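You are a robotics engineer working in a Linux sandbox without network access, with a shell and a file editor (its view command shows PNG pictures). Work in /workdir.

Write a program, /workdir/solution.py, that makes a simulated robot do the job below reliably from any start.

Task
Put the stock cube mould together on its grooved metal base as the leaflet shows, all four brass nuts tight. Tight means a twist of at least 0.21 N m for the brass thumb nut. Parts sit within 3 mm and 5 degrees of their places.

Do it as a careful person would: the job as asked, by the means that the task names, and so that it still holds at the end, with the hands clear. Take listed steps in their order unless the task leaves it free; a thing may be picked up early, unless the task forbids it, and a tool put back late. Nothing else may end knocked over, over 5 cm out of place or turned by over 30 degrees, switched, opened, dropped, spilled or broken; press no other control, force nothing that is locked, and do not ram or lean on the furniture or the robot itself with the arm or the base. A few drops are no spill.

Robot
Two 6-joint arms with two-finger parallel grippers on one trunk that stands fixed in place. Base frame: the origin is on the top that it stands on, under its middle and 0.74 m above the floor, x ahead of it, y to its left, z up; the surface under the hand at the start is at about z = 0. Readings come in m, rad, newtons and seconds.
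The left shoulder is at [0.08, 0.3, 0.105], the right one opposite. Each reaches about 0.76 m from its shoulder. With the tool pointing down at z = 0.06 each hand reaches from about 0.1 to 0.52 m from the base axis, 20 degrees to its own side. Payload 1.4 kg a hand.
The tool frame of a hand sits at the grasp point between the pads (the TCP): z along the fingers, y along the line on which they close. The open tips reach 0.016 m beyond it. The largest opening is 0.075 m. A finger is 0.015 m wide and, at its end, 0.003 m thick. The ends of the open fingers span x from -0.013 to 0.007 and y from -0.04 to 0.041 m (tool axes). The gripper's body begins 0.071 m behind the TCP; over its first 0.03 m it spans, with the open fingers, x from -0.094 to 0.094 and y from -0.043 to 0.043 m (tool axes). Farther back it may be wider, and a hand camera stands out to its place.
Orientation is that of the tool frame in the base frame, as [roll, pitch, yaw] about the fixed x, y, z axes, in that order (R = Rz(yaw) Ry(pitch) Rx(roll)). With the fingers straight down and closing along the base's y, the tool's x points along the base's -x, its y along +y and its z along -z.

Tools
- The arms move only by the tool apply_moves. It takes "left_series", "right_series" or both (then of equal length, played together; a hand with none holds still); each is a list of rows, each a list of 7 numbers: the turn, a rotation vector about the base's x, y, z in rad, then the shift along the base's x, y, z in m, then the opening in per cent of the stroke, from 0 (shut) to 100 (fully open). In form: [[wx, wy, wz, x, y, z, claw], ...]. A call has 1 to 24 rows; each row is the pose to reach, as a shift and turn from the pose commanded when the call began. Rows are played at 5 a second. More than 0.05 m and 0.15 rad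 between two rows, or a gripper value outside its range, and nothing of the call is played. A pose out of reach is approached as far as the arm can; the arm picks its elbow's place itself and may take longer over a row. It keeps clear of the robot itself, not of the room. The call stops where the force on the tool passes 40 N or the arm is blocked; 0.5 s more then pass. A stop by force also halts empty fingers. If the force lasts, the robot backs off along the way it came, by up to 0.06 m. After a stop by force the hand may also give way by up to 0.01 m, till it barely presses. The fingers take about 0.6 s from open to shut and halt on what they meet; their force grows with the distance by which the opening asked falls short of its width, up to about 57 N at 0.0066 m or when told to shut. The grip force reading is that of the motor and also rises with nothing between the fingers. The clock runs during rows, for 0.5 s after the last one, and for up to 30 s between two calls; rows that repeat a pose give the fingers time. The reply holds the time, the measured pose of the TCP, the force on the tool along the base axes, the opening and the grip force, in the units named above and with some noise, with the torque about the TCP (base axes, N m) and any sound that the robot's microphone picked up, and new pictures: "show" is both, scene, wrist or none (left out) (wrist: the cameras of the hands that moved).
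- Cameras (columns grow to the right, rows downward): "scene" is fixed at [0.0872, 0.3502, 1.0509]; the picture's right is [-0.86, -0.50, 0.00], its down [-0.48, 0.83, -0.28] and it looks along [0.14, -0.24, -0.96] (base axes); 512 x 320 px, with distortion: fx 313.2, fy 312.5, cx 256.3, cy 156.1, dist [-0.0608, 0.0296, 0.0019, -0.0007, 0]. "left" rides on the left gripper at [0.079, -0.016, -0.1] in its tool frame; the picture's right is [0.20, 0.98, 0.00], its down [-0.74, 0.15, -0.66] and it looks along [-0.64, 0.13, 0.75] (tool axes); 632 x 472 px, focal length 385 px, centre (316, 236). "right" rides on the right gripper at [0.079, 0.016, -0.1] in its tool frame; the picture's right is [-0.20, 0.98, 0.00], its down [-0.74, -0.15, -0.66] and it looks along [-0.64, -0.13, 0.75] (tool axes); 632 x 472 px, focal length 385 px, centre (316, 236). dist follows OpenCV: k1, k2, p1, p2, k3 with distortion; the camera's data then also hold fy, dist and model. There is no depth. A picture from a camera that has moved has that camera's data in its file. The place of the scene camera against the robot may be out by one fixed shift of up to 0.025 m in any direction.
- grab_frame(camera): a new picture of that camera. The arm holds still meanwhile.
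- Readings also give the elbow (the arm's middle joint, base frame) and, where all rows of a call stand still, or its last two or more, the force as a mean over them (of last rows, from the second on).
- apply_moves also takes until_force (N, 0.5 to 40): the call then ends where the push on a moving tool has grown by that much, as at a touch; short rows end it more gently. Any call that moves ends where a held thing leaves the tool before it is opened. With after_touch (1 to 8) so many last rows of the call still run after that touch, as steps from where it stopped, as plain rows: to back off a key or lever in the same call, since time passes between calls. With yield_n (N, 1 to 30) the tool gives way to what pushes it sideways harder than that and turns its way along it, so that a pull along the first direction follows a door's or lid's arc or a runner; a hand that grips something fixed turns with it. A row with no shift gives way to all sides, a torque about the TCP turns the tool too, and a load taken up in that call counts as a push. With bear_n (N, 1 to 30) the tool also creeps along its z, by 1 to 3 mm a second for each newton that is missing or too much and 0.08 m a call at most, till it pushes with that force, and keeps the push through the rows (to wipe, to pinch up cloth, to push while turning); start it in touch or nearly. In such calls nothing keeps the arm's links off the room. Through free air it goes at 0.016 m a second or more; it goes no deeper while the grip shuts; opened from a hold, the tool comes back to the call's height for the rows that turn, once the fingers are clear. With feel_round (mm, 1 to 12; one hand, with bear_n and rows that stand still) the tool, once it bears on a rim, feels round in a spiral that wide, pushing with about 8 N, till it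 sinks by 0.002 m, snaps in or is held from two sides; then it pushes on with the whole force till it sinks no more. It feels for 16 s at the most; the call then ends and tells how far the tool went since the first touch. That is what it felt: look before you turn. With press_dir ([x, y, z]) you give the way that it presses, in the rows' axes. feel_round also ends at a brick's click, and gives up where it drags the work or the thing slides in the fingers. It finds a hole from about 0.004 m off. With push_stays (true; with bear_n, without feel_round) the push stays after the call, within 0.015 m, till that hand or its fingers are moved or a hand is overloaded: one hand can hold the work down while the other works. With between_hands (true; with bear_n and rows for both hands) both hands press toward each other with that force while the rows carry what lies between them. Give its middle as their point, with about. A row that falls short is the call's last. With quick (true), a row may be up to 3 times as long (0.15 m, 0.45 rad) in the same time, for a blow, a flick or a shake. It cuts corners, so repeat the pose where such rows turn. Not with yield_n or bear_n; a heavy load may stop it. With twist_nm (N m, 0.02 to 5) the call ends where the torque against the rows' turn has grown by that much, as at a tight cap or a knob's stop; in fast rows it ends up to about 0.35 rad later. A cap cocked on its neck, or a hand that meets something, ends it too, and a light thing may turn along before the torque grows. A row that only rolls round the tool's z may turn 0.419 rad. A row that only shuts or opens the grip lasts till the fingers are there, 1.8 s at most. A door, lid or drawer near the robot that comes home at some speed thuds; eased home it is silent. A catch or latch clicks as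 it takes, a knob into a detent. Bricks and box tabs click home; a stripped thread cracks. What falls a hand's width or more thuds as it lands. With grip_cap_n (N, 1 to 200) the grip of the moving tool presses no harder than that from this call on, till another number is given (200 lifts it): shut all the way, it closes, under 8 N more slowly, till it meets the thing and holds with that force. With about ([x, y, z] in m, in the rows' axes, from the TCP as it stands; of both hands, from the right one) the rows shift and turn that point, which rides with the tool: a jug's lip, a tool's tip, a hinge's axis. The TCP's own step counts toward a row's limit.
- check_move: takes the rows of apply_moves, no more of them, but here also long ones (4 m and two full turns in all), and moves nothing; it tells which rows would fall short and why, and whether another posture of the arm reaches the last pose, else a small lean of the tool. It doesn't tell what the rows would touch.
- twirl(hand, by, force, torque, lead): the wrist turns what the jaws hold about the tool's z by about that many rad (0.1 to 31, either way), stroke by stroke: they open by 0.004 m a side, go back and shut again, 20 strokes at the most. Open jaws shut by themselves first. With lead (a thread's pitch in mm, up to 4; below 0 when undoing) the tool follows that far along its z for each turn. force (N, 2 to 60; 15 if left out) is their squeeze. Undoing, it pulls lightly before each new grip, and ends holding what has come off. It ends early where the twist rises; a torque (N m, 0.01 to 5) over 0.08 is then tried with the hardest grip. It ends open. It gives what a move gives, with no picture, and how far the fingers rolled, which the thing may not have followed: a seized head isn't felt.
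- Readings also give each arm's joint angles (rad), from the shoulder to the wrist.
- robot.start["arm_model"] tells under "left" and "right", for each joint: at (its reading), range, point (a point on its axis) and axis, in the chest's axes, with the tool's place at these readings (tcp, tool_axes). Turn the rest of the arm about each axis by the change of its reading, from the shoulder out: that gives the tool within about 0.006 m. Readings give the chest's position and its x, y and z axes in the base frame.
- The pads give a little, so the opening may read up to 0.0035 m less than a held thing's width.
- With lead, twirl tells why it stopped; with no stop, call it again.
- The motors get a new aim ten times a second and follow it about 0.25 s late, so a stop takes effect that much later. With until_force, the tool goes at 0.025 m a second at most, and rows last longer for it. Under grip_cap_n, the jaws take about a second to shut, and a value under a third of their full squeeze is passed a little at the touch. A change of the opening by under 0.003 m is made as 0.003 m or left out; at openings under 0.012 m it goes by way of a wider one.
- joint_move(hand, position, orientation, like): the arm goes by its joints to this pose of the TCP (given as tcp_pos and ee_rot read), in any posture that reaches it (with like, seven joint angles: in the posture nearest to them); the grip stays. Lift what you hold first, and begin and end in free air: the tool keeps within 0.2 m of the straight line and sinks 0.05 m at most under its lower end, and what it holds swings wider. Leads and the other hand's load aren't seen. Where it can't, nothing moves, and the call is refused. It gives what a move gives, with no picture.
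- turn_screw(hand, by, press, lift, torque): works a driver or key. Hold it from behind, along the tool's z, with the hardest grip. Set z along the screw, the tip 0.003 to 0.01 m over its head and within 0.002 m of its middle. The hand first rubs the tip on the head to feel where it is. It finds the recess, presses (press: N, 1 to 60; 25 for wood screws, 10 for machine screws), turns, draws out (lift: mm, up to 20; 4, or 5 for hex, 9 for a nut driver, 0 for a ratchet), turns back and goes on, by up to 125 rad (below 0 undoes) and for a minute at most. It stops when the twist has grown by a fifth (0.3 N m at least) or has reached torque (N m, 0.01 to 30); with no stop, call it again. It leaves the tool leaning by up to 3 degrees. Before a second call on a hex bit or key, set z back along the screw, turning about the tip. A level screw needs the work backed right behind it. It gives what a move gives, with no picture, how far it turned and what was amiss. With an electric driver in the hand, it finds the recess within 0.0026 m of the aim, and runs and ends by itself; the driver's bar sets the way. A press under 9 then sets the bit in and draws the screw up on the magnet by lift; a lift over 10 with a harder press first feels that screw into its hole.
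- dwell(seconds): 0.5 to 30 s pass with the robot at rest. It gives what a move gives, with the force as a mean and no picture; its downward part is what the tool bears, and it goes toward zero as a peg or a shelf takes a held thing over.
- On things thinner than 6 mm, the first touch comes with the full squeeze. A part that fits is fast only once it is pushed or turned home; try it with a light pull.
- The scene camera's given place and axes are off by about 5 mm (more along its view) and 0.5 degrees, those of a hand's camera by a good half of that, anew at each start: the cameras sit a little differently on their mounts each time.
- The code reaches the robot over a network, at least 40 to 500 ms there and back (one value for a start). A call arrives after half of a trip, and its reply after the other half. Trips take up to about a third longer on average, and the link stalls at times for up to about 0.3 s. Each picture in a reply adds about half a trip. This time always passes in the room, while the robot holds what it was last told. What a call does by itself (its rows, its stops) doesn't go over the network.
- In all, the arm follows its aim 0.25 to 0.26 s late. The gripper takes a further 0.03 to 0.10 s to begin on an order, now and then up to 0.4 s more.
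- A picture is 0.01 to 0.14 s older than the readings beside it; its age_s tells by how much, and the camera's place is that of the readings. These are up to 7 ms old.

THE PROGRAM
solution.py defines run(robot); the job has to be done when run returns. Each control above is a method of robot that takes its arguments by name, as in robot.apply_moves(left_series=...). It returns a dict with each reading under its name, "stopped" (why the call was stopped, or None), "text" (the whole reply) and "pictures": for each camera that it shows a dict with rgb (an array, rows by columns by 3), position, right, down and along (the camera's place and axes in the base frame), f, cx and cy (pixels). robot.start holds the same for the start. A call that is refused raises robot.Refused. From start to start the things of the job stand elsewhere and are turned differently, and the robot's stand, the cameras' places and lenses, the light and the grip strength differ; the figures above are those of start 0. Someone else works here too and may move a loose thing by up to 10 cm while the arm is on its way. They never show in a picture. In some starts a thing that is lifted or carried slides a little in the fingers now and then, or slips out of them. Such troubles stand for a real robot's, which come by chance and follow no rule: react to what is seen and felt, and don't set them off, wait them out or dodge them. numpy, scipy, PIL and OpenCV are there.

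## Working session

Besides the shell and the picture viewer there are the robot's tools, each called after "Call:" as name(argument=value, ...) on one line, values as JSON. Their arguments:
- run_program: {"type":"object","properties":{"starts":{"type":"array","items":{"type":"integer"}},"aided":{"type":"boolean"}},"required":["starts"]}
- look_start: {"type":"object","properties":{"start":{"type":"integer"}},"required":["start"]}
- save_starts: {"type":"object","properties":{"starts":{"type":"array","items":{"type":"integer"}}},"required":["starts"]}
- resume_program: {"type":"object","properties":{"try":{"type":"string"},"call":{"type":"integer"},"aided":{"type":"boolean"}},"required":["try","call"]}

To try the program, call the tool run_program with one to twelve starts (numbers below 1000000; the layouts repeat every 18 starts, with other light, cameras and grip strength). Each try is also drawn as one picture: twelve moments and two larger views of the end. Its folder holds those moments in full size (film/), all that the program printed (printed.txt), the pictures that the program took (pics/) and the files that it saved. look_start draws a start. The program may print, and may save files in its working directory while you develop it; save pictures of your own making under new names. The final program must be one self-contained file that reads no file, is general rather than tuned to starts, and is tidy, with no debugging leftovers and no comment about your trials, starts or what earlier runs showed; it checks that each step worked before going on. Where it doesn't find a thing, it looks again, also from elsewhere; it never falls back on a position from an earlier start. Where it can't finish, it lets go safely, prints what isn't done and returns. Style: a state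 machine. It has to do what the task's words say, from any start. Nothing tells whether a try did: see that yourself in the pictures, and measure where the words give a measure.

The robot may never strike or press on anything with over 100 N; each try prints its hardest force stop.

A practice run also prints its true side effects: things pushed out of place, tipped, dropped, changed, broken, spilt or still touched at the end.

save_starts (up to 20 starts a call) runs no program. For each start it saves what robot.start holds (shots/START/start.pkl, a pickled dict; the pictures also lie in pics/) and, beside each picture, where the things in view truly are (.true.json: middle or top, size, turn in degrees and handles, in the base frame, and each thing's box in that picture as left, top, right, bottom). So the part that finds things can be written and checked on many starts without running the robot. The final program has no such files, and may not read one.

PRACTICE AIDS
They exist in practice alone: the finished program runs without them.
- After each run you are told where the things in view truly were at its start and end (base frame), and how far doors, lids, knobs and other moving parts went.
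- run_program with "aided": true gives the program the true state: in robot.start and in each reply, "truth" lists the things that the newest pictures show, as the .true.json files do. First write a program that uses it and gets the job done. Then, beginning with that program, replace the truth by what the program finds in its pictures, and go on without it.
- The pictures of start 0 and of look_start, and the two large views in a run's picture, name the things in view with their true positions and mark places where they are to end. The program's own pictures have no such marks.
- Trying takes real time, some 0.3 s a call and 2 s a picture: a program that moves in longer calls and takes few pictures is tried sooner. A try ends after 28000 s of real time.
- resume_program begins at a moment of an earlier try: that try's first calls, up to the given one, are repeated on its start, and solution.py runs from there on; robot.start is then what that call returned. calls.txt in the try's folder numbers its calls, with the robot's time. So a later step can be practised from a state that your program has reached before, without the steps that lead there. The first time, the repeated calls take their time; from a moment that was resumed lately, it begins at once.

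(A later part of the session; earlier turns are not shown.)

```bash
cd /workdir; cat src/00_head.py src/10_shapes.py src/20_picture.py
```

```text
"""Puts the stock cube mould together: long slats, cross slats, lid, clamp bars, thumb nuts.

The arms are soft and their readings are off, so every part is steered by the hand cameras. Edge
models of the parts are fitted to the pictures, and one Kalman filter keeps the poses of all parts
together with the errors of the arms and the cameras. The job itself is the state machine in Job.
"""
import collections
import contextlib
import functools
import itertools

import cv2
import numpy as np
from scipy.spatial.transform import Rotation

SIDES = ("left", "right")
EX, EY, EZ = np.eye(3)


class Setback(Exception):
    """A step did not work out."""


class OutOfReach(Setback):
    """An arm can't get to a pose."""


class Lost(Setback):
    """A part isn't where it was thought to be."""

    def __init__(self, part):
        super().__init__(f"the {part.kind} isn't where it was")
        self.part = part


# ----------------------------------------------------------------------------------------------
# Poses (4 x 4 matrices) and twists (shift first, then turn)
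# ----------------------------------------------------------------------------------------------

def skew(v):
    return np.array([[0, -v[2], v[1]], [v[2], 0, -v[0]], [-v[1], v[0], 0]])


def turn(w):
    angle = np.sqrt(w[0] ** 2 + w[1] ** 2 + w[2] ** 2)
    if angle < 1e-12:
        return np.eye(3)
    k = skew(w) / angle
    return np.eye(3) + np.sin(angle) * k + (1 - np.cos(angle)) * k @ k


def turn_of(R):
    v = 0.5 * np.array([R[2, 1] - R[1, 2], R[0, 2] - R[2, 0], R[1, 0] - R[0, 1]])
    sine, cosine = np.linalg.norm(v), (np.trace(R) - 1) / 2
    if cosine < -0.9:
        return Rotation.from_matrix(R).as_rotvec()
    return v if sine < 1e-9 else v * np.arctan2(sine, cosine) / sine


def pose(R, p):
    T = np.eye(4)
    T[:3, :3], T[:3, 3] = R, p
    return T


def inverse(T):
    return pose(T[:3, :3].T, -T[:3, :3].T @ T[:3, 3])


def flat(x=0.0, y=0.0, z=0.0, yaw=0.0):
    return pose(turn(EZ * yaw), (x, y, z))


def step(twist):
    return pose(turn(twist[3:]), twist[:3])


def twist_of(T):
    return np.r_[T[:3, 3], turn_of(T[:3, :3])]


def adjoint(T):
    A = np.zeros((6, 6))
    A[:3, :3] = A[3:, 3:] = T[:3, :3]
    A[:3, 3:] = skew(T[:3, 3]) @ T[:3, :3]
    return A


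def apply(T, points):
    return np.asarray(points) @ T[:3, :3].T + T[:3, 3]


def shifted(T, shift):
    return pose(T[:3, :3], T[:3, 3] + shift)


def raised(T, height):
    return shifted(T, EZ * height)


def yaw_of(T):
    return np.arctan2(-T[0, 1], T[1, 1])


def wrap(angle, period=2 * np.pi):
    return (angle + period / 2) % period - period / 2


def tool_down(point, yaw=0.0, tilt=0.0):
    """Fingers down with the camera looking along yaw; tilt leans the wrist back toward the camera."""
    return pose(turn(EZ * yaw) @ turn(-EY * tilt) @ np.diag([-1.0, 1.0, -1.0]), point)


def tilt_of(T):
    return np.arccos(np.clip(T[2, 2], -1, 1))


def apart(A, B):
    return np.linalg.norm(A[:2, 3] - B[:2, 3])


def orthonormal(R):
    u, _, vt = np.linalg.svd(R)
    return u @ vt


# ----------------------------------------------------------------------------------------------
# Models of the parts: x along the part, z up, origin in the middle of the underside
# ----------------------------------------------------------------------------------------------

TABLE, GREY, GREEN, WOOD, ORANGE, BRASS, DARK = range(7)
PITCH = 0.030
SLAT = 0.0025
BASE_TOP = 0.020
GROOVE_FLOOR = 0.012
GRID_TOP = 0.048
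LID_SKIRT, LID_TOP = 0.007, 0.013
BAR_FLOOR = GRID_TOP - LID_SKIRT + LID_TOP
BAR_TOP = BAR_FLOOR + 0.012
STUD_X, STUD_Y, STUD_TOP = 0.060, 0.080, 0.078
RACK_FLOOR, RACK_TOP = 0.007, 0.0155
NUT_RADIUS, NUT_COLLAR, NUT_HEIGHT = 0.0134, 0.006, 0.016
FINGER_TIP = 0.016


class Shape:
    """Points on a part's edges and the boxes that fill it.

    A row of edges holds the point, the edge's direction, the normals of the two faces that meet
    there and a weight. Posts are upright cylinders, whose outline depends on the eye.
    """

    def __init__(self, size=None, colour=GREY, spacing=0.004):
        self.size, self.colour, self.spacing = size, colour, spacing
        self.edges = np.zeros((0, 13))
        self.solids = np.zeros((0, 2, 3))
        self.posts = []

    def edge(self, a, b, face, other=None, weight=1.0):
        a, b = np.array(a, float), np.array(b, float)
        length = np.linalg.norm(b - a)
        count = max(1, round(length / self.spacing))
        along = (np.arange(count)[:, None] + 0.5) / count
        rest = np.r_[(b - a) / length, face, face if other is None else other, weight]
        self.edges = np.vstack([self.edges, np.hstack([a + along * (b - a), np.tile(rest, (count, 1))])])

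    def solid(self, low, high):
        self.solids = np.concatenate([self.solids, [[low, high]]])

    def box(self, low, high, foot=0.3, weight=1.0):
        self.solid(low, high)
        ends, axes = np.array([low, high], float), np.eye(3)
        for k, u, v in itertools.product(range(3), (0, 1), (0, 1)):
            i, j = (k + 1) % 3, (k + 2) % 3
            a = ends[0].copy()
            a[i], a[j] = ends[u, i], ends[v, j]
            b = a.copy()
            b[k] = ends[1, k]
            share = foot if k != 2 and a[2] == ends[0, 2] else 1.0
            if share:
                self.edge(a, b, axes[i] * (2 * u - 1), axes[j] * (2 * v - 1), weight * share)

    def slot(self, half_length, y, half_width, z, weight=1.0):
        for sign in (-1, 1):
            side = y + sign * half_width
            self.edge((-half_length, side, z), (half_length, side, z), EZ, weight=weight)
            end = sign * half_length
            self.edge((end, y - half_width, z), (end, y + half_width, z), EZ, weight=2 * weight)

    def ring(self, x, y, z, radius, count, rim=True, face=EZ, weight=1.0):
        angle = np.arange(count) * 2 * np.pi / count
        out = np.c_[np.cos(angle), np.sin(angle), 0 * angle]
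        faces = np.tile(face, (count, 1))
        rows = np.c_[(x, y, z) + radius * out, np.cross(EZ, out), faces, out if rim else faces, np.full(count, weight)]
        self.edges = np.vstack([self.edges, rows])

    def post(self, x, y, radius, low, high):
        self.posts.append((x, y, radius, low, high))
        for a, b in ((0.92, 0.38), (0.7, 0.7), (0.38, 0.92))[(0 if radius > 0.01 else 1):(3 if radius > 0.01 else 2)]:
            self.solid((x - a * radius, y - b * radius, low), (x + a * radius, y + b * radius, high))

    def facing(self, eye):
        """The edge rows that are turned toward an eye (given in the part's frame)."""
        sight = eye - self.edges[:, :3]
        sight /= np.linalg.norm(sight, axis=1)[:, None]
        cosine = np.maximum((sight * self.edges[:, 6:9]).sum(1), (sight * self.edges[:, 9:12]).sum(1))
        rows = [self.edges[cosine > 0.03]]
        for x, y, radius, low, high in self.posts:
            dx, dy = eye[0] - x, eye[1] - y
            if np.hypot(dx, dy) > 1.2 * radius:
                z = np.arange(low + 0.002, high - 0.001, self.spacing)
                for sign in (-1, 1):
                    angle = np.arctan2(dy, dx) + sign * np.arccos(radius / np.hypot(dx, dy))
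                    row = np.tile(np.r_[x + radius * np.cos(angle), y + radius * np.sin(angle), 0, EZ, EZ, EZ, 1], (len(z), 1))
                    row[:, 2] = z
                    rows.append(row)
        return np.vstack(rows)

    def hides(self, points, eye):
        """Which points (in the part's frame) it hides from the eye."""
        if not len(self.solids) or not len(points):
            return np.zeros(len(points), bool)
        ray = eye - points
        ray = np.where(np.abs(ray) < 1e-9, 1e-9, ray)[:, None]
        one = (self.solids[None, :, 0] + 0.0003 - points[:, None]) / ray
        two = (self.solids[None, :, 1] - 0.0003 - points[:, None]) / ray
        enter, leave = np.minimum(one, two).max(2), np.maximum(one, two).min(2)
        return ((leave > np.maximum(enter, 0.004)) & (enter < 1)).any(1)

    def outline(self):
        """Points on the edges of the box round the part."""
        length, width, height = self.size
        return np.array([(x, y, z) for x in np.linspace(-length / 2, length / 2, int(length / 0.025) + 2)
                         for y in np.linspace(-width / 2, width / 2, int(width / 0.025) + 2) for z in (0, height)])

    def gap(self, points):
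        """How far points (in the part's frame) are from its boxes."""
        out = np.maximum(self.solids[None, :, 0] - points[:, None], points[:, None] - self.solids[None, :, 1])
        return (np.linalg.norm(np.maximum(out, 0), axis=2) + np.minimum(out.max(2), 0)).min(1)


def base_shape():
    shape = Shape((0.22, 0.19, BASE_TOP))
    shape.box((-0.11, -0.095, 0), (0.11, 0.095, BASE_TOP), foot=0.15)
    for k in range(4):
        shape.slot(0.0905, (k - 1.5) * PITCH, 0.003, BASE_TOP, 0.7)
    for x, y in itertools.product((-STUD_X, STUD_X), (-STUD_Y, STUD_Y)):
        shape.post(x, y, 0.004, BASE_TOP + 0.006, STUD_TOP)
        shape.ring(x, y, STUD_TOP, 0.004, 10)
    return shape


def slat_shape(half_length, height, notches, upward, colour):
    """A slat with notches that open upward or downward."""
    shape = Shape((2 * half_length, 2 * SLAT, height), colour, 0.003)
    mouth, back = (height, 0.0) if upward else (0.0, height)
    out = EZ if upward else -EZ
    root, chamfer = mouth - 0.0145 * out[2], 0.0013
    centres = (np.arange(notches) - (notches - 1) / 2) * PITCH
    marks = np.r_[-half_length, np.c_[centres - 0.003, centres + 0.003].ravel(), half_length]
    shape.solid((-half_length, -SLAT, min(root, back)), (half_length, SLAT, max(root, back)))
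    for a, b in zip(marks[::2], marks[1::2]):
        inner = root - 0.001 * out[2]
        shape.solid((a, -SLAT, min(inner, mouth)), (b, SLAT, max(inner, mouth)))
        cut = [chamfer * (abs(x) < half_length) for x in (a, b)]
        for side in (-1, 1):
            shape.edge((a + cut[0], side * SLAT, mouth), (b - cut[1], side * SLAT, mouth), out, side * EY)
        for x, sign, c in ((a, -1, cut[0]), (b, 1, cut[1])):
            shape.edge((x - sign * c, -SLAT, mouth), (x - sign * c, SLAT, mouth), out, out if c else sign * EX)
            for side in (-1, 1):
                y = side * SLAT
                shape.edge((x, y, root if c else back), (x, y, mouth - c * out[2]), sign * EX, side * EY)
    for side in (-1, 1):
        y = side * SLAT
        shape.edge((-half_length, y, back), (half_length, y, back), -out, side * EY)
        shape.edge((side * half_length, -SLAT, back), (side * half_length, SLAT, back), -out, side * EX, 2.0)
        for x in centres:
            shape.edge((x - 0.003, y, root), (x + 0.003, y, root), out, side * EY)
    return shape


def rack_shape(half_length, half_width, slots, pitch, slot_length):
    shape = Shape((2 * half_length, 2 * half_width, RACK_TOP), WOOD)
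    shape.box((-half_length, -half_width, 0), (half_length, half_width, RACK_TOP), foot=0.15)
    shape.slots = (np.arange(slots) - (slots - 1) / 2) * pitch
    for y in shape.slots:
        shape.slot(slot_length / 2 + 0.001, y, 0.0033, RACK_TOP, 0.3)
    return shape


def lid_shape():
    shape = Shape((0.191, 0.131, LID_TOP), GREEN)
    shape.box((-0.0955, -0.0655, 0), (0.0955, 0.0655, LID_TOP - 0.0005))
    shape.box((-0.0228, -0.0067, LID_TOP), (0.0228, 0.0067, 0.0345), weight=0.7)
    return shape


def bar_shape():
    shape = Shape((0.19, 0.024, 0.012), WOOD, 0.003)
    shape.box((-0.095, -0.012, 0), (0.095, 0.012, 0.0118))
    for x in (-STUD_Y, STUD_Y):
        shape.ring(x, 0, 0.012, 0.0055, 14, rim=False, weight=0.7)
    return shape


def nut_shape():
    shape = Shape((2 * NUT_RADIUS, 2 * NUT_RADIUS, NUT_HEIGHT), BRASS, 0.002)
    shape.post(0, 0, NUT_RADIUS, NUT_COLLAR, NUT_HEIGHT)
    shape.solid((-0.007, -0.007, 0), (0.007, 0.007, NUT_COLLAR + 0.001))
    shape.ring(0, 0, NUT_HEIGHT, NUT_RADIUS, 48)
    shape.ring(0, 0, NUT_COLLAR, NUT_RADIUS, 48, face=-EZ, weight=0.5)
    shape.ring(0, 0, NUT_HEIGHT, 0.0043, 18, rim=False)
    return shape


# A finger's corners in tool axes, with y counted outward from its pad.
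FINGER = dict(tip=(0.0056, 0.0001, 0.016), tip_out=(0.0059, 0.0027, 0.0159), knee=(0.0059, 0.0077, -0.0113),
              root_out=(0.0062, 0.0216, -0.045), root=(0.0057, 0.0026, -0.045), heel=(-0.0074, -0.0001, 0.0145),
              back=(-0.0459, 0.0019, -0.03))


def finger_point(corner, side, opening):
    return np.array([corner[0], side * (opening / 2 + corner[1]), corner[2]])


def fingers_shape(opening):
    shape = Shape(colour=DARK, spacing=0.002)
    for side in (-1, 1):
        at = {name: finger_point(corner, side, opening) for name, corner in FINGER.items()}
        for a, b, face, weight in (("tip", "tip_out", EX, 3), ("tip_out", "knee", EX, 1), ("knee", "root_out", EX, 0.3),
                                   ("tip", "root", side * EY, 0.5), ("tip", "heel", -side * EY, 1),
                                   ("heel", "back", -side * EY, 0.5)):
            shape.edge(at[a], at[b], face, weight=weight)
    return shape


def finger_hulls(opening):
    """Convex pieces that cover both fingers as the hand's camera sees them."""
    point = [FINGER[name] for name in ("tip", "tip_out", "heel", "knee")]
    knee = [FINGER["knee"], (0.006, 0.001, -0.0113), (-0.031, 0.001, -0.0113), (-0.031, 0.0077, -0.0113)]
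    root = [(0.007, 0.002, -0.062), (0.007, 0.03, -0.058), (-0.075, 0.002, -0.062), (-0.075, 0.03, -0.062)]
    return [np.array([finger_point(corner, side, opening) for corner in piece])
            for side in (-1, 1) for piece in (point + knee, knee + root)]


def gripper_points(opening, camera):
    """Points on the outside of the fingers, the gripper's body and the camera, in tool axes."""
    points = []
    for z in np.r_[0.016:-0.02:-0.006, -0.03:-0.072:-0.01]:
        back = np.interp(-z, (-0.0145, 0.03, 0.071), (-0.0074, -0.046, -0.09))
        thick = np.interp(-z, (-0.016, 0.0113, 0.045), (0.003, 0.0077, 0.0216))
        for x in np.linspace(back, 0.006, int((0.006 - back) / 0.012) + 2):
            points += [(x, side * min(opening / 2 + y, 0.046), z) for side in (-1, 1) for y in (0, thick)]
    points += itertools.product(np.linspace(-0.094, 0.04, 8), np.linspace(-0.043, 0.043, 5), (-0.071,))
    points += itertools.product((-0.094, 0.04), (-0.043, 0, 0.043), (-0.1, -0.16))
    points += itertools.product((0.055, 0.08, 0.105), camera[1] + np.array([-0.023, 0, 0.023]), (-0.083, -0.13))
    return np.array(points)


SHAPES = {"base": base_shape(), "long rack": rack_shape(0.1003, 0.0602, 4, 0.030, 0.18),
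          "cross rack": rack_shape(0.0705, 0.096, 6, 0.032, 0.12), "long slat": slat_shape(0.09, 0.036, 6, True, GREY),
          "cross slat": slat_shape(0.06, 0.028, 4, False, ORANGE), "lid": lid_shape(), "bar": bar_shape(),
          "nut": nut_shape()}


# ----------------------------------------------------------------------------------------------
# Pictures: projection, edges and colours
# ----------------------------------------------------------------------------------------------

# Colours as log(red / green) and log(blue / green), with their spread.
COLOURS = {TABLE: (-0.18, 0.19, 0.07), GREY: (0.0, 0.0, 0.06), GREEN: (-0.50, -0.35, 0.16), WOOD: (0.26, -0.36, 0.13),
           ORANGE: (0.52, -0.92, 0.20), BRASS: (0.20, -0.78, 0.17)}


class Picture:
    def __init__(self, data):
        self.rgb = np.ascontiguousarray(data["rgb"])
        self.height, self.width = self.rgb.shape[:2]
        self.focal = np.array([data["f"], data.get("fy", data["f"])], float)
        self.centre = np.array([data["cx"], data["cy"]], float) - 0.5
        self.dist = None if data.get("dist") is None else np.array(data["dist"], float)
        self.place = pose(orthonormal(np.array([data["right"], data["down"], data["along"]], float).T), data["position"])
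        self.log = np.log(cv2.GaussianBlur(self.rgb.astype(np.float32), (0, 0), 0.7) + 12)
        self.free = np.ones((self.height, self.width), np.uint8)
        self._colours = self._edge_maps = None

    def pixels(self, points):
        xy = points[..., :2] / np.maximum(points[..., 2:], 1e-3)
        if self.dist is not None:
            k1, k2, p1, p2, k3 = self.dist[:5]
            x, y = xy[..., 0], xy[..., 1]
            r = np.minimum(x * x + y * y, 2.0)
            scale = 1 + r * (k1 + r * (k2 + r * k3))
            xy = np.stack([x * scale + 2 * p1 * x * y + p2 * (r + 2 * x * x),
                           y * scale + p1 * (r + 2 * y * y) + 2 * p2 * x * y], -1)
        return xy * self.focal + self.centre

    def lookup(self, image, pixels, outside=0):
        """Values of an image at these pixels."""
        u, v = np.clip(pixels[..., 0], -9, 9999).round().astype(int), np.clip(pixels[..., 1], -9, 9999).round().astype(int)
        inside = (u >= 2) & (v >= 2) & (u < self.width - 2) & (v < self.height - 2)
        values = image[v * inside, u * inside]
        return np.where(inside.reshape(inside.shape + (1,) * (image.ndim - 2)), values, outside)

    def block(self, points, margin):
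        """Takes the outline of these points (camera axes) out of the picture."""
        hull = cv2.convexHull(np.clip(self.pixels(points), -3000, 3000).astype(np.int32))
        cv2.fillConvexPoly(self.free, hull, 0)
        cv2.polylines(self.free, [hull], True, 0, 2 * margin)

    def project(self, points, directions):
        """Pixels of edge points (camera axes), the edges' normals there, and how little they are foreshortened."""
        pixels = self.pixels(points)
        along = self.pixels(points + 1e-4 * directions) - pixels
        length = np.linalg.norm(along, axis=1) + 1e-12
        return pixels, np.c_[-along[:, 1], along[:, 0]] / length[:, None], length * points[:, 2] / self.focal[0] / 1e-4

    def contrast(self, pixels, normals, reach):
        """How fast the picture changes across each model edge, at offsets half a pixel apart."""
        across = np.arange(-reach - 1, reach + 1.01, 0.5)
        line = (pixels[:, None] + across[None, :, None] * normals[:, None]).astype(np.float32)
        along = np.c_[normals[:, 1], -normals[:, 0]].astype(np.float32)[:, None]
        profile = sum(cv2.remap(self.log, line + shift * along, None, cv2.INTER_LINEAR, borderMode=cv2.BORDER_REPLICATE)
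                      for shift in (-2, -1, 0, 1, 2)) / 5
        return np.sqrt(((profile[:, 2:] - profile[:, :-2]) ** 2).mean(2))

    def nearest(self, pixels, normals, reach):
        """For each model edge and each half pixel across it, the offset of the nearest picture edge and how clear it is."""
        slope = self.contrast(pixels, normals, reach)
        middle, index = slope[:, 1:-1], np.arange(4 * reach + 1)
        peaks = (middle >= slope[:, :-2]) & (middle > slope[:, 2:]) & (middle > 0.016)
        before = np.maximum.accumulate(np.where(peaks, index, -999), 1)
        after = np.minimum.accumulate(np.where(peaks, index, 999)[:, ::-1], 1)[:, ::-1]
        best = np.where(index - before < after - index, before, after)
        return best / 2 - reach, np.clip((np.take_along_axis(middle, np.clip(best, 0, index[-1]), 1) - 0.006) / 0.022, 0, 1)

    def snap(self, pixels, normals, reach):
        """Looks across each model edge for a picture edge; gives its offset and how clear it is (0 to 1)."""
        slope = self.contrast(pixels, normals, reach)
        middle, offsets = slope[:, 1:-1], np.arange(-reach, reach + 0.01, 0.5)
        merit = np.minimum(middle, 0.05) ** 0.5 * middle ** 0.15 * np.exp(-0.5 * (offsets / (0.6 * reach)) ** 2)
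        merit *= (middle >= slope[:, :-2]) & (middle > slope[:, 2:])
        row, best = np.arange(len(merit)), merit.argmax(1)
        before, peak, after = slope[row, best], slope[row, best + 1], slope[row, best + 2]
        offset = offsets[best] + 0.25 * np.clip((before - after) / np.minimum(before - 2 * peak + after, -1e-9), -1, 1)
        return offset, np.where(merit[row, best] > 0, np.clip((peak - 0.006) / 0.022, 0, 1), 0)

    def edge_maps(self):
        """For 12 directions of the normal, the distance from each pixel to the nearest such edge, in quarter pixels."""
        if self._edge_maps is None:
            smooth = cv2.GaussianBlur(self.log, (0, 0), 1.0)
            gx, gy = cv2.Sobel(smooth, cv2.CV_32F, 1, 0) / 8, cv2.Sobel(smooth, cv2.CV_32F, 0, 1) / 8
            channel = (gx * gx + gy * gy).argmax(2)[..., None]
            gx, gy = (np.take_along_axis(g, channel, 2)[..., 0] for g in (gx, gy))
            edges = cv2.Canny((gx * 1e4).astype(np.int16), (gy * 1e4).astype(np.int16), 110, 190, L2gradient=True) > 0
            angle = np.arctan2(gy, gx)
            others = (np.uint8(~(edges & (np.abs(wrap(angle - k * np.pi / 12, np.pi)) < 0.26))) for k in range(12))
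            self._edge_maps = np.stack([cv2.convertScaleAbs(cv2.distanceTransform(other, cv2.DIST_L2, 3), alpha=4)
                                        for other in others], -1)
        return self._edge_maps

    def colours(self):
        """For each pixel, the shares of the colour classes; all zero where it can't be told."""
        if self._colours is None:
            log = np.log(cv2.GaussianBlur(self.rgb.astype(np.float32), (0, 0), 0.6) + 6)
            chroma = np.stack([log[..., 0] - log[..., 1], log[..., 2] - log[..., 1]], -1)
            light = log.mean(2)
            table = np.array(COLOURS[TABLE][:2])
            cast, level = table, np.median(light)
            blue = (np.linalg.norm(chroma - table, axis=2) < 0.15) & (self.free > 0)
            if blue.mean() > 0.04:
                cast, level = np.median(chroma[blue], 0), np.median(light[blue])
            chroma -= np.clip(0.7 * (cast - table), -0.06, 0.06).astype(np.float32)
            cost = np.stack([np.linalg.norm(chroma - np.float32(c[:2]), axis=2) / c[2] for c in COLOURS.values()], -1)
            share = 1 / (1 + cost ** 2) ** 3
            share /= share.sum(2, keepdims=True)
            dark = np.clip((level - 0.25 - light) / 0.25, 0, 1) * (share[..., GREY] + 0.5 * share[..., TABLE])
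            share = np.concatenate([share * (1 - dark[..., None]), dark[..., None]], 2)
            self._colours = (share * self.free[..., None]).astype(np.float16)
        return self._colours
```

```bash
cd /workdir; cat src/30_belief.py; cat src/50_table.py
```

```text
# ----------------------------------------------------------------------------------------------
# What the robot believes: a tree of frames whose errors share one Kalman filter
# ----------------------------------------------------------------------------------------------

STATES = 256


def spread(shift, angle):
    """Standard deviations of a pose, from those of its shifts (m) and turns (rad)."""
    return np.r_[np.broadcast_to(shift, 3), np.broadcast_to(angle, 3)]


def lying(shift, yaw):
    return spread((shift, shift, 0.0001), (0.0005, 0.0005, yaw))


class Frame:
    """A camera or a part, placed relative to its parent (None is the base frame)."""

    def __init__(self, belief, kind=None):
        self.belief, self.kind, self.shape = belief, kind, SHAPES.get(kind)
        self.states = belief.enrol(self, 6)
        self.parent, self.local, self.seat = None, None, None

    def put(self, parent, local, deviation):
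        self.parent, self.local = parent, local
        self.belief.reset(self.states, deviation)

    def loosen(self, deviation):
        self.belief.covariance[self.states, self.states] += np.diag(deviation ** 2)

    def nudge(self, change):
        if self.local is not None:
            self.local = self.local @ step(change)

    def save(self):
        return self.local

    def restore(self, local):
        self.local = local

    def pose(self):
        return self.local if self.parent is None else self.parent.pose() @ self.local

    def sensitivity(self):
        """The twist (base frame) that each of the filter's states gives this frame."""
        twists = np.zeros((6, STATES)) if self.parent is None else self.parent.sensitivity()
        twists[:, self.states] = adjoint(self.pose())
        return twists

    def root(self):
        """The rack or base that a part is in, or else the part itself."""
        return self.parent if isinstance(self.parent, Frame) else self


class Match:
    """How well a part's model agreed with a picture."""

    def __init__(self, points=0.0, edges=0.0):
        self.points, self.edges = points, edges

    @staticmethod
    def of(matches):
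        points = sum(match.points for match in matches)
        return Match(points, sum(match.points * match.edges for match in matches) / max(points, 1e-6))

    def share(self):
        return self.edges * self.points / (self.points + 8)

    def good(self, share=0.5, points=12):
        return self.points >= points and self.edges >= share


class Belief:
    def __init__(self):
        self.covariance = np.zeros((STATES, STATES))
        self.members, self.used = [], 0
        self.parts, self.matches = [], {}
        self.random = np.random.default_rng(0)

    def enrol(self, member, count):
        self.used += count
        states = slice(self.used - count, self.used)
        self.members.append((member, states))
        return states

    def part(self, kind):
        self.parts.append(Frame(self, kind))
        return self.parts[-1]

    def known(self, *kinds):
        return [part for part in self.parts if part.root().local is not None and (not kinds or part.kind in kinds)]

    def family(self, part):
        return [other for other in self.parts if other.root() is part.root()]

    def reset(self, states, deviation):
        self.covariance[states, :] = self.covariance[:, states] = 0
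        self.covariance[states, states] = np.diag(np.asarray(deviation) ** 2)

    def nudge(self, change):
        for member, states in self.members:
            member.nudge(change[states])

    def doubt(self, frame, other):
        """Standard deviations of a frame's pose (in its own axes) as seen from another frame."""
        twists = adjoint(inverse(frame.pose())) @ (frame.sensitivity() - other.sensitivity())
        return np.sqrt(np.maximum(np.diag(twists @ self.covariance @ twists.T), 0))

    def unhidden(self, points, eye):
        """Which points (base frame) no known part hides from the eye."""
        clear = np.ones(len(points), bool)
        for part in self.known():
            into = inverse(part.pose())
            local, origin = apply(into, points), apply(into, eye)
            ray = local - origin
            low, high = part.shape.solids[:, 0].min(0), part.shape.solids[:, 1].max(0)
            with np.errstate(divide="ignore", invalid="ignore"):
                one, two = (low - origin) / ray, (high - origin) / ray
            enter = np.minimum(one, two).max(1)
            near = np.flatnonzero(clear & (np.maximum(one, two).min(1) > enter) & (enter < 1))
            clear[near] = ~part.shape.hides(local[near], origin)
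        return clear

    def save(self):
        return [member.save() for member, _ in self.members], self.covariance.copy()

    def restore(self, saved):
        for (member, _), mean in zip(self.members, saved[0]):
            member.restore(mean)
        self.covariance = saved[1].copy()

    def learn(self, picture, camera, parts):
        """Fits the parts to a picture and updates the filter; gives their matches."""
        fit = Fit(self, picture, camera, parts, np.zeros(STATES))
        guess = fit.search() if fit.reach > 3 else fit.best_of([fit.origin, *fit.swarm(fit.origin)])
        change = fit.gain @ guess
        self.nudge(change)
        fit = Fit(self, picture, camera, parts, -change)
        guess, information, matches = fit.refine(fit.origin, (3, 2, 2, 2))
        self.nudge(fit.gain @ guess - change)
        self.covariance -= fit.gain @ (np.eye(len(guess)) - np.linalg.inv(information)) @ fit.gain.T
        self.covariance = (self.covariance + self.covariance.T) / 2
        return dict(zip(parts, matches))

    def observe(self, picture, camera, parts, need, doubts=(), may_hide=None):
        """Learns from a picture if each group of parts in need agrees with it; gives their matches, or None.

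        While they agree poorly, each of the doubts (frames with added deviations) is tried in turn.
        """
        before, best = self.save(), None
        for count, doubt in enumerate(({}, *doubts)):
            self.restore(before)
            for frame, deviation in doubt.items():
                frame.loosen(deviation)
            matches = self.learn(picture, camera, parts)
            groups = [Match.of([matches[part] for part in group]) for group in need]
            merit = np.mean([match.share() for match in [Match.of(matches.values()), *groups]])
            if best is None or merit > best[0] + 0.025:
                best, self.matches = (merit, groups, self.save()), matches
            if all(match.good(0.68 if count else 0.8, 0) or match.points < 8 for match in best[1]):
                break
        agreed = all(match.good() or may_hide in group and match.points < 45 for group, match in zip(need, best[1]))
        self.restore(best[2] if agreed else before)
        return best[1] if agreed else None


class Fit:
    """The fit of some parts to one picture.

    Its unknowns are a vector with a standard normal prior, which basis turns into a twist of each
    part relative to the camera, and gain into a change of the filter's states.
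    """

    def __init__(self, belief, picture, camera, parts, mean):
        self.belief, self.picture, self.parts = belief, picture, parts
        self.eye = camera.pose()
        own = camera.sensitivity()
        self.world = [part.pose() for part in parts]
        self.seen = [inverse(self.eye) @ T for T in self.world]
        twists = np.vstack([adjoint(inverse(T)) @ (part.sensitivity() - own) for T, part in zip(self.world, parts)])
        values, vectors = np.linalg.eigh(twists @ belief.covariance @ twists.T)
        values, vectors = np.sqrt(values[values > 1e-11]), vectors[:, values > 1e-11]
        self.basis = (vectors * values).reshape(len(parts), 6, -1)
        self.gain = belief.covariance @ twists.T @ (vectors / values)
        self.offset = (twists @ mean).reshape(-1, 6)
        self.origin = -(vectors / values).T @ self.offset.ravel()
        rows = [part.shape.facing(inverse(M)[:3, 3]) for part, M in zip(parts, self.seen)]
        self.owner = np.concatenate([np.full(len(r), k) for k, r in enumerate(rows)])
        self.rows = np.vstack(rows)
        points, directions = self.placed(np.array(self.world))
        clear = belief.unhidden(points, self.eye[:3, 3])
        points, directions = self.placed(np.array(self.seen))
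        pixels, self.normals, length = picture.project(points, directions)
        size = np.array([picture.width, picture.height])
        keep = clear & (points[:, 2] > 0.03) & (length > 0.15) & (np.abs(pixels - size / 2) < size / 2 + 60).all(1)
        self.rows, self.owner, self.normals = self.rows[keep], self.owner[keep], self.normals[keep]
        self.reach, self.stride = 0.0, 1 + len(self.rows) // 350
        if keep.any():
            slopes = self.slopes(np.array(self.seen), points[keep], self.normals, slice(None))
            self.reach = np.percentile(np.linalg.norm(slopes, axis=1), 80)

    def poses(self, guess):
        return np.array([M @ step(twist) for M, twist in zip(self.seen, self.offset + self.basis @ guess)])

    def placed(self, poses, some=slice(None)):
        T, rows = poses[self.owner[some]], self.rows[some]
        return (np.einsum("nij,nj->ni", T[:, :3, :3], rows[:, :3]) + T[:, :3, 3],
                np.einsum("nij,nj->ni", T[:, :3, :3], rows[:, 3:6]))

    def slopes(self, poses, points, normals, some):
        """How far each unknown moves each edge point across its edge, in pixels."""
        pull = np.c_[normals, -(normals * points[:, :2]).sum(1) / points[:, 2]] * self.picture.focal[0] / points[:, 2:]
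        pull = np.einsum("nij,ni->nj", poses[self.owner[some], :3, :3], pull)
        twist = np.c_[pull, np.cross(self.rows[some, :3], pull)]
        return np.einsum("ni,nij->nj", twist, self.basis[self.owner[some]])

    def refine(self, guess, reaches, stride=1):
        """Pulls the model onto the nearest edges; gives the unknowns, their information and the matches."""
        information, matches = np.eye(len(guess)), [Match() for _ in self.parts]
        for reach in reaches:
            poses = self.poses(guess)
            some = np.arange(0, len(self.rows), stride)
            points, directions = self.placed(poses, some)
            pixels, normals, _ = self.picture.project(points, directions)
            free = self.picture.lookup(self.picture.free, pixels) > 0
            if free.sum() < 6:
                break
            some, points, pixels, normals = some[free], points[free], pixels[free], normals[free]
            offset, clarity = self.picture.snap(pixels, normals, reach)
            slopes = self.slopes(poses, points, normals, some)
            weight = self.rows[some, 12] * clarity ** 2 / (1 + (offset / (0.35 * reach + 0.2)) ** 2) ** 2
            count = np.bincount(self.owner[some], self.rows[some, 12], len(self.parts))
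            # The errors along one part's edges go together, so many points count for little more than some.
            weight *= stride / (1.0 + 0.5 * reach) ** 2 / (1 + stride * count[self.owner[some]] / 150)
            information = np.eye(len(guess)) + slopes.T @ (slopes * weight[:, None])
            guess = guess + np.linalg.solve(information, slopes.T @ (weight * offset) - guess)
            hits = np.bincount(self.owner[some], self.rows[some, 12] * clarity * np.exp(-0.5 * offset ** 2), len(self.parts))
            matches = [Match(stride * n, h / max(n, 1e-6)) for n, h in zip(count, hits)]
        return guess, information, matches

    def swarm(self, centre, count=250):
        """Lets many guesses round one slide onto edges at once, in a linear model; gives the best different ends."""
        poses, some = self.poses(centre), np.arange(0, len(self.rows), self.stride)
        points, directions = self.placed(poses, some)
        pixels, normals, _ = self.picture.project(points, directions)
        free = self.picture.lookup(self.picture.free, pixels) > 0
        if free.sum() < 6:
            return []
        some, reach = some[free], int(np.clip(3.5 * self.reach, 8, 40))
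        offsets, clarities = self.picture.nearest(pixels[free], normals[free], reach)
        slopes = self.slopes(poses, points[free], normals[free], some)
        axes = np.linalg.svd(slopes, full_matrices=False)[2][:14]
        slopes, middle, size = slopes @ axes.T, axes @ centre, len(axes)
        products = (slopes[:, :, None] * slopes[:, None]).reshape(len(some), -1)
        scatter = self.belief.random.uniform(0.05, 0.6, (count, 1)) * reach / max(self.reach, 2.5)
        moves = scatter * self.belief.random.normal(size=(count, size))
        for width in np.geomspace(reach / 2.5, 1.5, 10):
            shifts = moves @ slopes.T
            at = np.arange(len(some)), np.clip(2 * (shifts + reach) + 0.5, 0, 4 * reach).astype(int)
            gaps, clarity = offsets[at] - shifts, clarities[at] * self.rows[some, 12]
            weight = clarity / (1 + (gaps / width) ** 2) ** 2 / width ** 2
            moves += np.linalg.solve(np.eye(size) + (weight @ products).reshape(-1, size, size),
                                     ((weight * gaps) @ slopes - middle - moves)[..., None])[..., 0]
        merit = (clarity * np.exp(-0.4 * gaps ** 2)).sum(1) / self.rows[some, 12].sum() - 0.001 * ((middle + moves) ** 2).sum(1)
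        ends = []
        while len(ends) < 3 and merit.max() > 0:
            ends.append(centre + moves[merit.argmax()] @ axes)
            merit[np.abs(shifts - shifts[merit.argmax()]).mean(1) < 0.7] = 0
        return ends

    def best_of(self, starts):
        """Refines each start; gives the end that lies best on the picture's edges."""
        ends = []
        for start in starts:
            guess, _, matches = self.refine(start, (5, 3, 2, 2), self.stride)
            ends.append((Match.of(matches).share() - 0.002 * guess @ guess, guess))
        return max(ends, key=lambda end: end[0])[1]

    def spots(self):
        """Points on and round the parts that lie on the table, with the colours they should show."""
        owners, points, colours = [], [], []
        for k, part in enumerate(self.parts):
            if part.parent is None and part.shape.size:
                length, width, height = part.shape.size
                angle = np.arange(24) * np.pi / 12
                ring = np.c_[np.cos(angle), np.sin(angle)]
                if part.kind != "nut":
                    ring /= np.abs(ring).max(1, keepdims=True)
                half = np.array([length, width]) / 2
                spots = np.r_[np.c_[ring * (half - min(0.005, width / 3)), np.full(24, height)], np.c_[ring * (half + 0.008), np.zeros(24)]]
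                clear = self.belief.unhidden(apply(self.world[k], spots), self.eye[:3, 3])
                owners += [k] * clear.sum()
                points += list(spots[clear])
                colours += list(np.repeat([part.shape.colour, TABLE], 24)[clear])
        return np.array(owners, int), np.reshape(points, (-1, 3)), np.array(colours, int)

    def pixels_of(self, guesses, owners, points):
        """The pixels of some points of the parts, for each of many guesses."""
        pixels = np.zeros((len(guesses), len(points), 2))
        for k in np.unique(owners):
            twists = self.offset[k] + guesses @ self.basis[k].T
            moved = points[owners == k] @ Rotation.from_rotvec(twists[:, 3:]).as_matrix().transpose(0, 2, 1) + twists[:, None, :3]
            pixels[:, owners == k] = self.picture.pixels(apply(self.seen[k], moved))
        return pixels

    def search(self):
        """Tries many guesses from the prior, then refines the most promising ones."""
        picture, random = self.picture, self.belief.random
        count = np.bincount(self.owner)[self.owner]
        chance = self.rows[:, 12] / np.sqrt(count)
        some = random.choice(len(self.rows), min(200, len(self.rows)), False, chance / chance.sum())
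        sector = np.round(np.arctan2(self.normals[some, 1], self.normals[some, 0]) * 12 / np.pi).astype(int) % 12
        spots = self.spots()

        def colour_merit(guesses):
            if not len(spots[0]):
                return np.zeros(len(guesses))
            shares = picture.lookup(picture.colours(), self.pixels_of(guesses, *spots[:2])).astype(float)
            right = np.take_along_axis(shares, spots[2][None, :, None], 2)[..., 0]
            return right.sum(1) / (shares.sum((1, 2)) + 3)

        def merit(guesses, width):
            pixels = self.pixels_of(guesses, self.owner[some], self.rows[some, :3])
            free = picture.lookup(picture.free, pixels)
            u = np.clip(pixels[..., 0], 0, picture.width - 1).round().astype(int)
            v = np.clip(pixels[..., 1], 0, picture.height - 1).round().astype(int)
            hits = np.exp(picture.edge_maps()[v, u, sector] / (-4 * width)) * free
            return hits.sum(1) / (free.sum(1) + 12) + 0.6 * colour_merit(guesses) - 0.002 * (guesses ** 2).sum(1)

        guesses = random.normal(size=(800, len(self.origin))) * random.uniform(0.2, 1.5, (800, 1))
        for width, scatter in ((max(4.0, self.reach / 3), 0.35), (max(3.0, self.reach / 6), 0.15)):
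            best = guesses[np.argsort(-merit(guesses, width))[:30]]
            guesses = np.r_[best, np.repeat(best, 16, 0) + random.normal(size=(480, len(self.origin))) * scatter]
        starts = np.r_[guesses[np.argsort(-merit(guesses, 3.0))[[0, 1, 3, 8, 20, 50]]], [self.origin]]
        ends = np.array([self.refine(guess, (10, 7, 5, 3, 3), self.stride)[0] for guess in starts])
        ends = ends[np.argsort(-merit(ends, 1.5))]
        return self.best_of([*ends[:2], *self.swarm(ends[0])])


# ----------------------------------------------------------------------------------------------
# The table seen from above: where parts seem to lie, and where there is room
# ----------------------------------------------------------------------------------------------

CELL = 0.004
CORNER = np.array([-0.12, -0.76])
CELLS = np.stack(np.meshgrid(np.arange(206), np.arange(380), indexing="ij"), -1) * CELL + CORNER
# For each thing that lies on the table: how many there are, and how much of it each colour may cover.
LOOKS = {"base": (1, {GREY: 1.0, DARK: 0.15}), "lid": (1, {GREEN: 1.0}),
         "cross rack": (1, {ORANGE: 0.8, WOOD: 0.55, BRASS: 0.3}), "long rack": (1, {WOOD: 0.7, GREY: 0.5, DARK: 0.25}),
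         "bar": (2, {WOOD: 1.0, ORANGE: 0.5}), "nut": (4, {BRASS: 1.0, ORANGE: 0.3, WOOD: 0.3})}


def overhead(picture, eye, height):
    """The picture's colour shares on a level plane; zero where it doesn't see that plane well."""
    points = np.dstack([CELLS, np.full(CELLS.shape[:2], height)])
    local = apply(inverse(eye), points)
    steep = (local[..., 2] > 0.05) & (np.linalg.norm(CELLS - eye[:2, 3], axis=2) < 2.4 * eye[2, 3])
    return (picture.lookup(picture.colours(), picture.pixels(local)) * steep[..., None]).astype(np.float32)


def stencils(kind, yaw, cell):
    """Weights for the cells that a part covers and for those round it."""
    length, width, height = SHAPES[kind].size
    count = int((np.hypot(length, width) / 2 + 0.025) / cell)
    offsets = np.stack(np.meshgrid(*[np.arange(-count, count + 1) * cell] * 2, indexing="ij"), -1) @ turn(EZ * yaw)[:2, :2]
    if kind == "nut":
        outside = np.linalg.norm(offsets, axis=2) - NUT_RADIUS
    else:
        outside = (np.abs(offsets) - (length / 2, width / 2)).max(2)
    inner, outer = np.clip(-outside / CELL, 0, 1), np.clip(2 - np.abs(outside - 0.008 - height / 3) / CELL, 0, 1)
    return (inner / inner.sum()).astype(np.float32), (outer / outer.sum()).astype(np.float32)


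def sightings(picture, eye, kind, caps):
    """Where things of a kind seem to lie: their merits and poses, the best first."""
    scale = 1 if kind in ("bar", "nut") else 2
    shares, cells = (cv2.resize(layers, None, fx=1 / scale, fy=1 / scale, interpolation=cv2.INTER_LINEAR)
                     for layers in (overhead(picture, eye, 0.7 * SHAPES[kind].size[2]), CELLS))
    own = shares[..., list(caps)]
    if (own.sum(2) > 0.5).sum() < 6:
        return []
    seen = shares.sum(2)
    rows, columns = (slice(max(0, k.min() - 12), k.max() + 12) for k in np.nonzero(seen))
    inside = np.dstack([seen, own])[rows, columns]
    outside = np.dstack([seen, seen - shares[..., TABLE] + 2 * own.sum(2)])[rows, columns]
    yaws = np.linspace(0, np.pi, {"nut": 1, "bar": 36}.get(kind, 24), endpoint=False)
    merits = []
    for yaw in yaws:
        inner, outer = (cv2.filter2D(layers, -1, stencil, borderType=cv2.BORDER_CONSTANT)
                        for layers, stencil in zip((inside, outside), stencils(kind, yaw, scale * CELL)))
        cover = np.minimum(inner[..., 1:] / (0.85 * inner[..., :1] + 0.15), list(caps.values())).sum(2)
        merits.append(cover - (outer[..., 1] / 3 + 0.15 * (1 - outer[..., 0])) / (0.85 * outer[..., 0] + 0.15))
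    merit, best = np.max(merits, 0), np.argmax(merits, 0)
    cells, found = cells[rows, columns], []
    while merit.max() > 0.4 and len(found) < LOOKS[kind][0] + 2:
        at = np.unravel_index(merit.argmax(), merit.shape)
        place = flat(*cells[at], 0, yaws[best[at]])
        found.append((float(merit[at]), place))
        local = np.abs((cells - cells[at]) @ place[:2, :2])
        merit[(local < np.array(SHAPES[kind].size[:2]) / 2 + 0.012).all(2)] = 0
    return found


def cells_of(points):
    return tuple(np.clip(((points[:, :2] - CORNER) / CELL).round().astype(int), 0, np.array(CELLS.shape[:2]) - 1).T)


def disc(radius):
    return cv2.getStructuringElement(cv2.MORPH_ELLIPSE, (2 * int(radius / CELL) + 1,) * 2)


class Room:
    """What is in the way: the parts, the robot's own posts, and whatever didn't look like bare table."""

    def __init__(self, belief, hands):
        self.belief = belief
        self.feet = [hand.chain.foot[:2] for hand in hands]
        self.bare = np.zeros(CELLS.shape[:2], np.uint8)
        self.covered, self.heights = self.bare.copy(), np.zeros(CELLS.shape[:2])

    def chart(self, views):
        """Maps the table from pictures and their eyes. Unknown things, such as the leaflet, count as steep hills."""
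        for part in filter(lambda part: part.parent is None, self.belief.known()):
            local = np.abs((CELLS - part.pose()[:2, 3]) @ part.pose()[:2, :2])
            self.covered |= (local < np.array(part.shape.size[:2]) / 2).all(2)
        for picture, eye in views:
            self.bare |= cv2.morphologyEx(np.uint8(overhead(picture, eye, 0.0)[..., TABLE] > 0.5), cv2.MORPH_OPEN, disc(0.008))
        self.bare = cv2.morphologyEx(self.bare | self.covered, cv2.MORPH_CLOSE, disc(0.008))
        level = self.bare | cv2.dilate(self.covered, disc(0.02))
        for foot in self.feet:
            level |= np.linalg.norm(CELLS - foot, axis=2) < 0.2
        self.heights = np.minimum(2 * CELL * cv2.distanceTransform(1 - level, cv2.DIST_L2, 3), 0.3)

    def clearance(self, points, ignore=()):
        """The least distance from some points to anything but the table and the parts to ignore."""
        heights = self.heights[cells_of(points)]
        gaps = [0.05, np.where(heights > 0.015, (points[:, 2] - heights) / 2, 1).min(),
                np.linalg.norm(points[:, :2], axis=1).min() - 0.07]
        gaps += [np.maximum(np.linalg.norm(points[:, :2] - foot, axis=1) - 0.055, points[:, 2] - 0.08).min() for foot in self.feet]
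        for part in self.belief.known():
            if part not in ignore:
                local = apply(inverse(part.pose()), points)
                solids = part.shape.solids
                near = ((local > solids[:, 0].min(0) - 0.025) & (local < solids[:, 1].max(0) + 0.025)).all(1)
                if near.any():
                    gaps.append(part.shape.gap(local[near]).min())
        return min(gaps)

    def leeway(self, T):
        """About how far a gripper at T is from where the robot would halt it for coming near an arm's foot."""
        body = apply(T, (-0.037, 0, -0.082))
        return min(np.linalg.norm(body - (foot[0] - 0.019, foot[1], 0.009)) for foot in self.feet) - 0.178

    def toward_foot(self, T, distance):
        way = min((np.r_[foot - T[:2, 3], -0.1] for foot in self.feet), key=np.linalg.norm)
        return shifted(T, distance * way / np.linalg.norm(way))

    def vacant(self, part, T):
        """Whether a part could lie at T with some room round it."""
        outline = apply(T, part.shape.outline())
        around = np.vstack([outline + shift for shift in 0.012 * np.array([EX, -EX, EY, -EY])])
        return self.bare[cells_of(around)].all() and self.clearance(outline, [part]) > 0.02
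```

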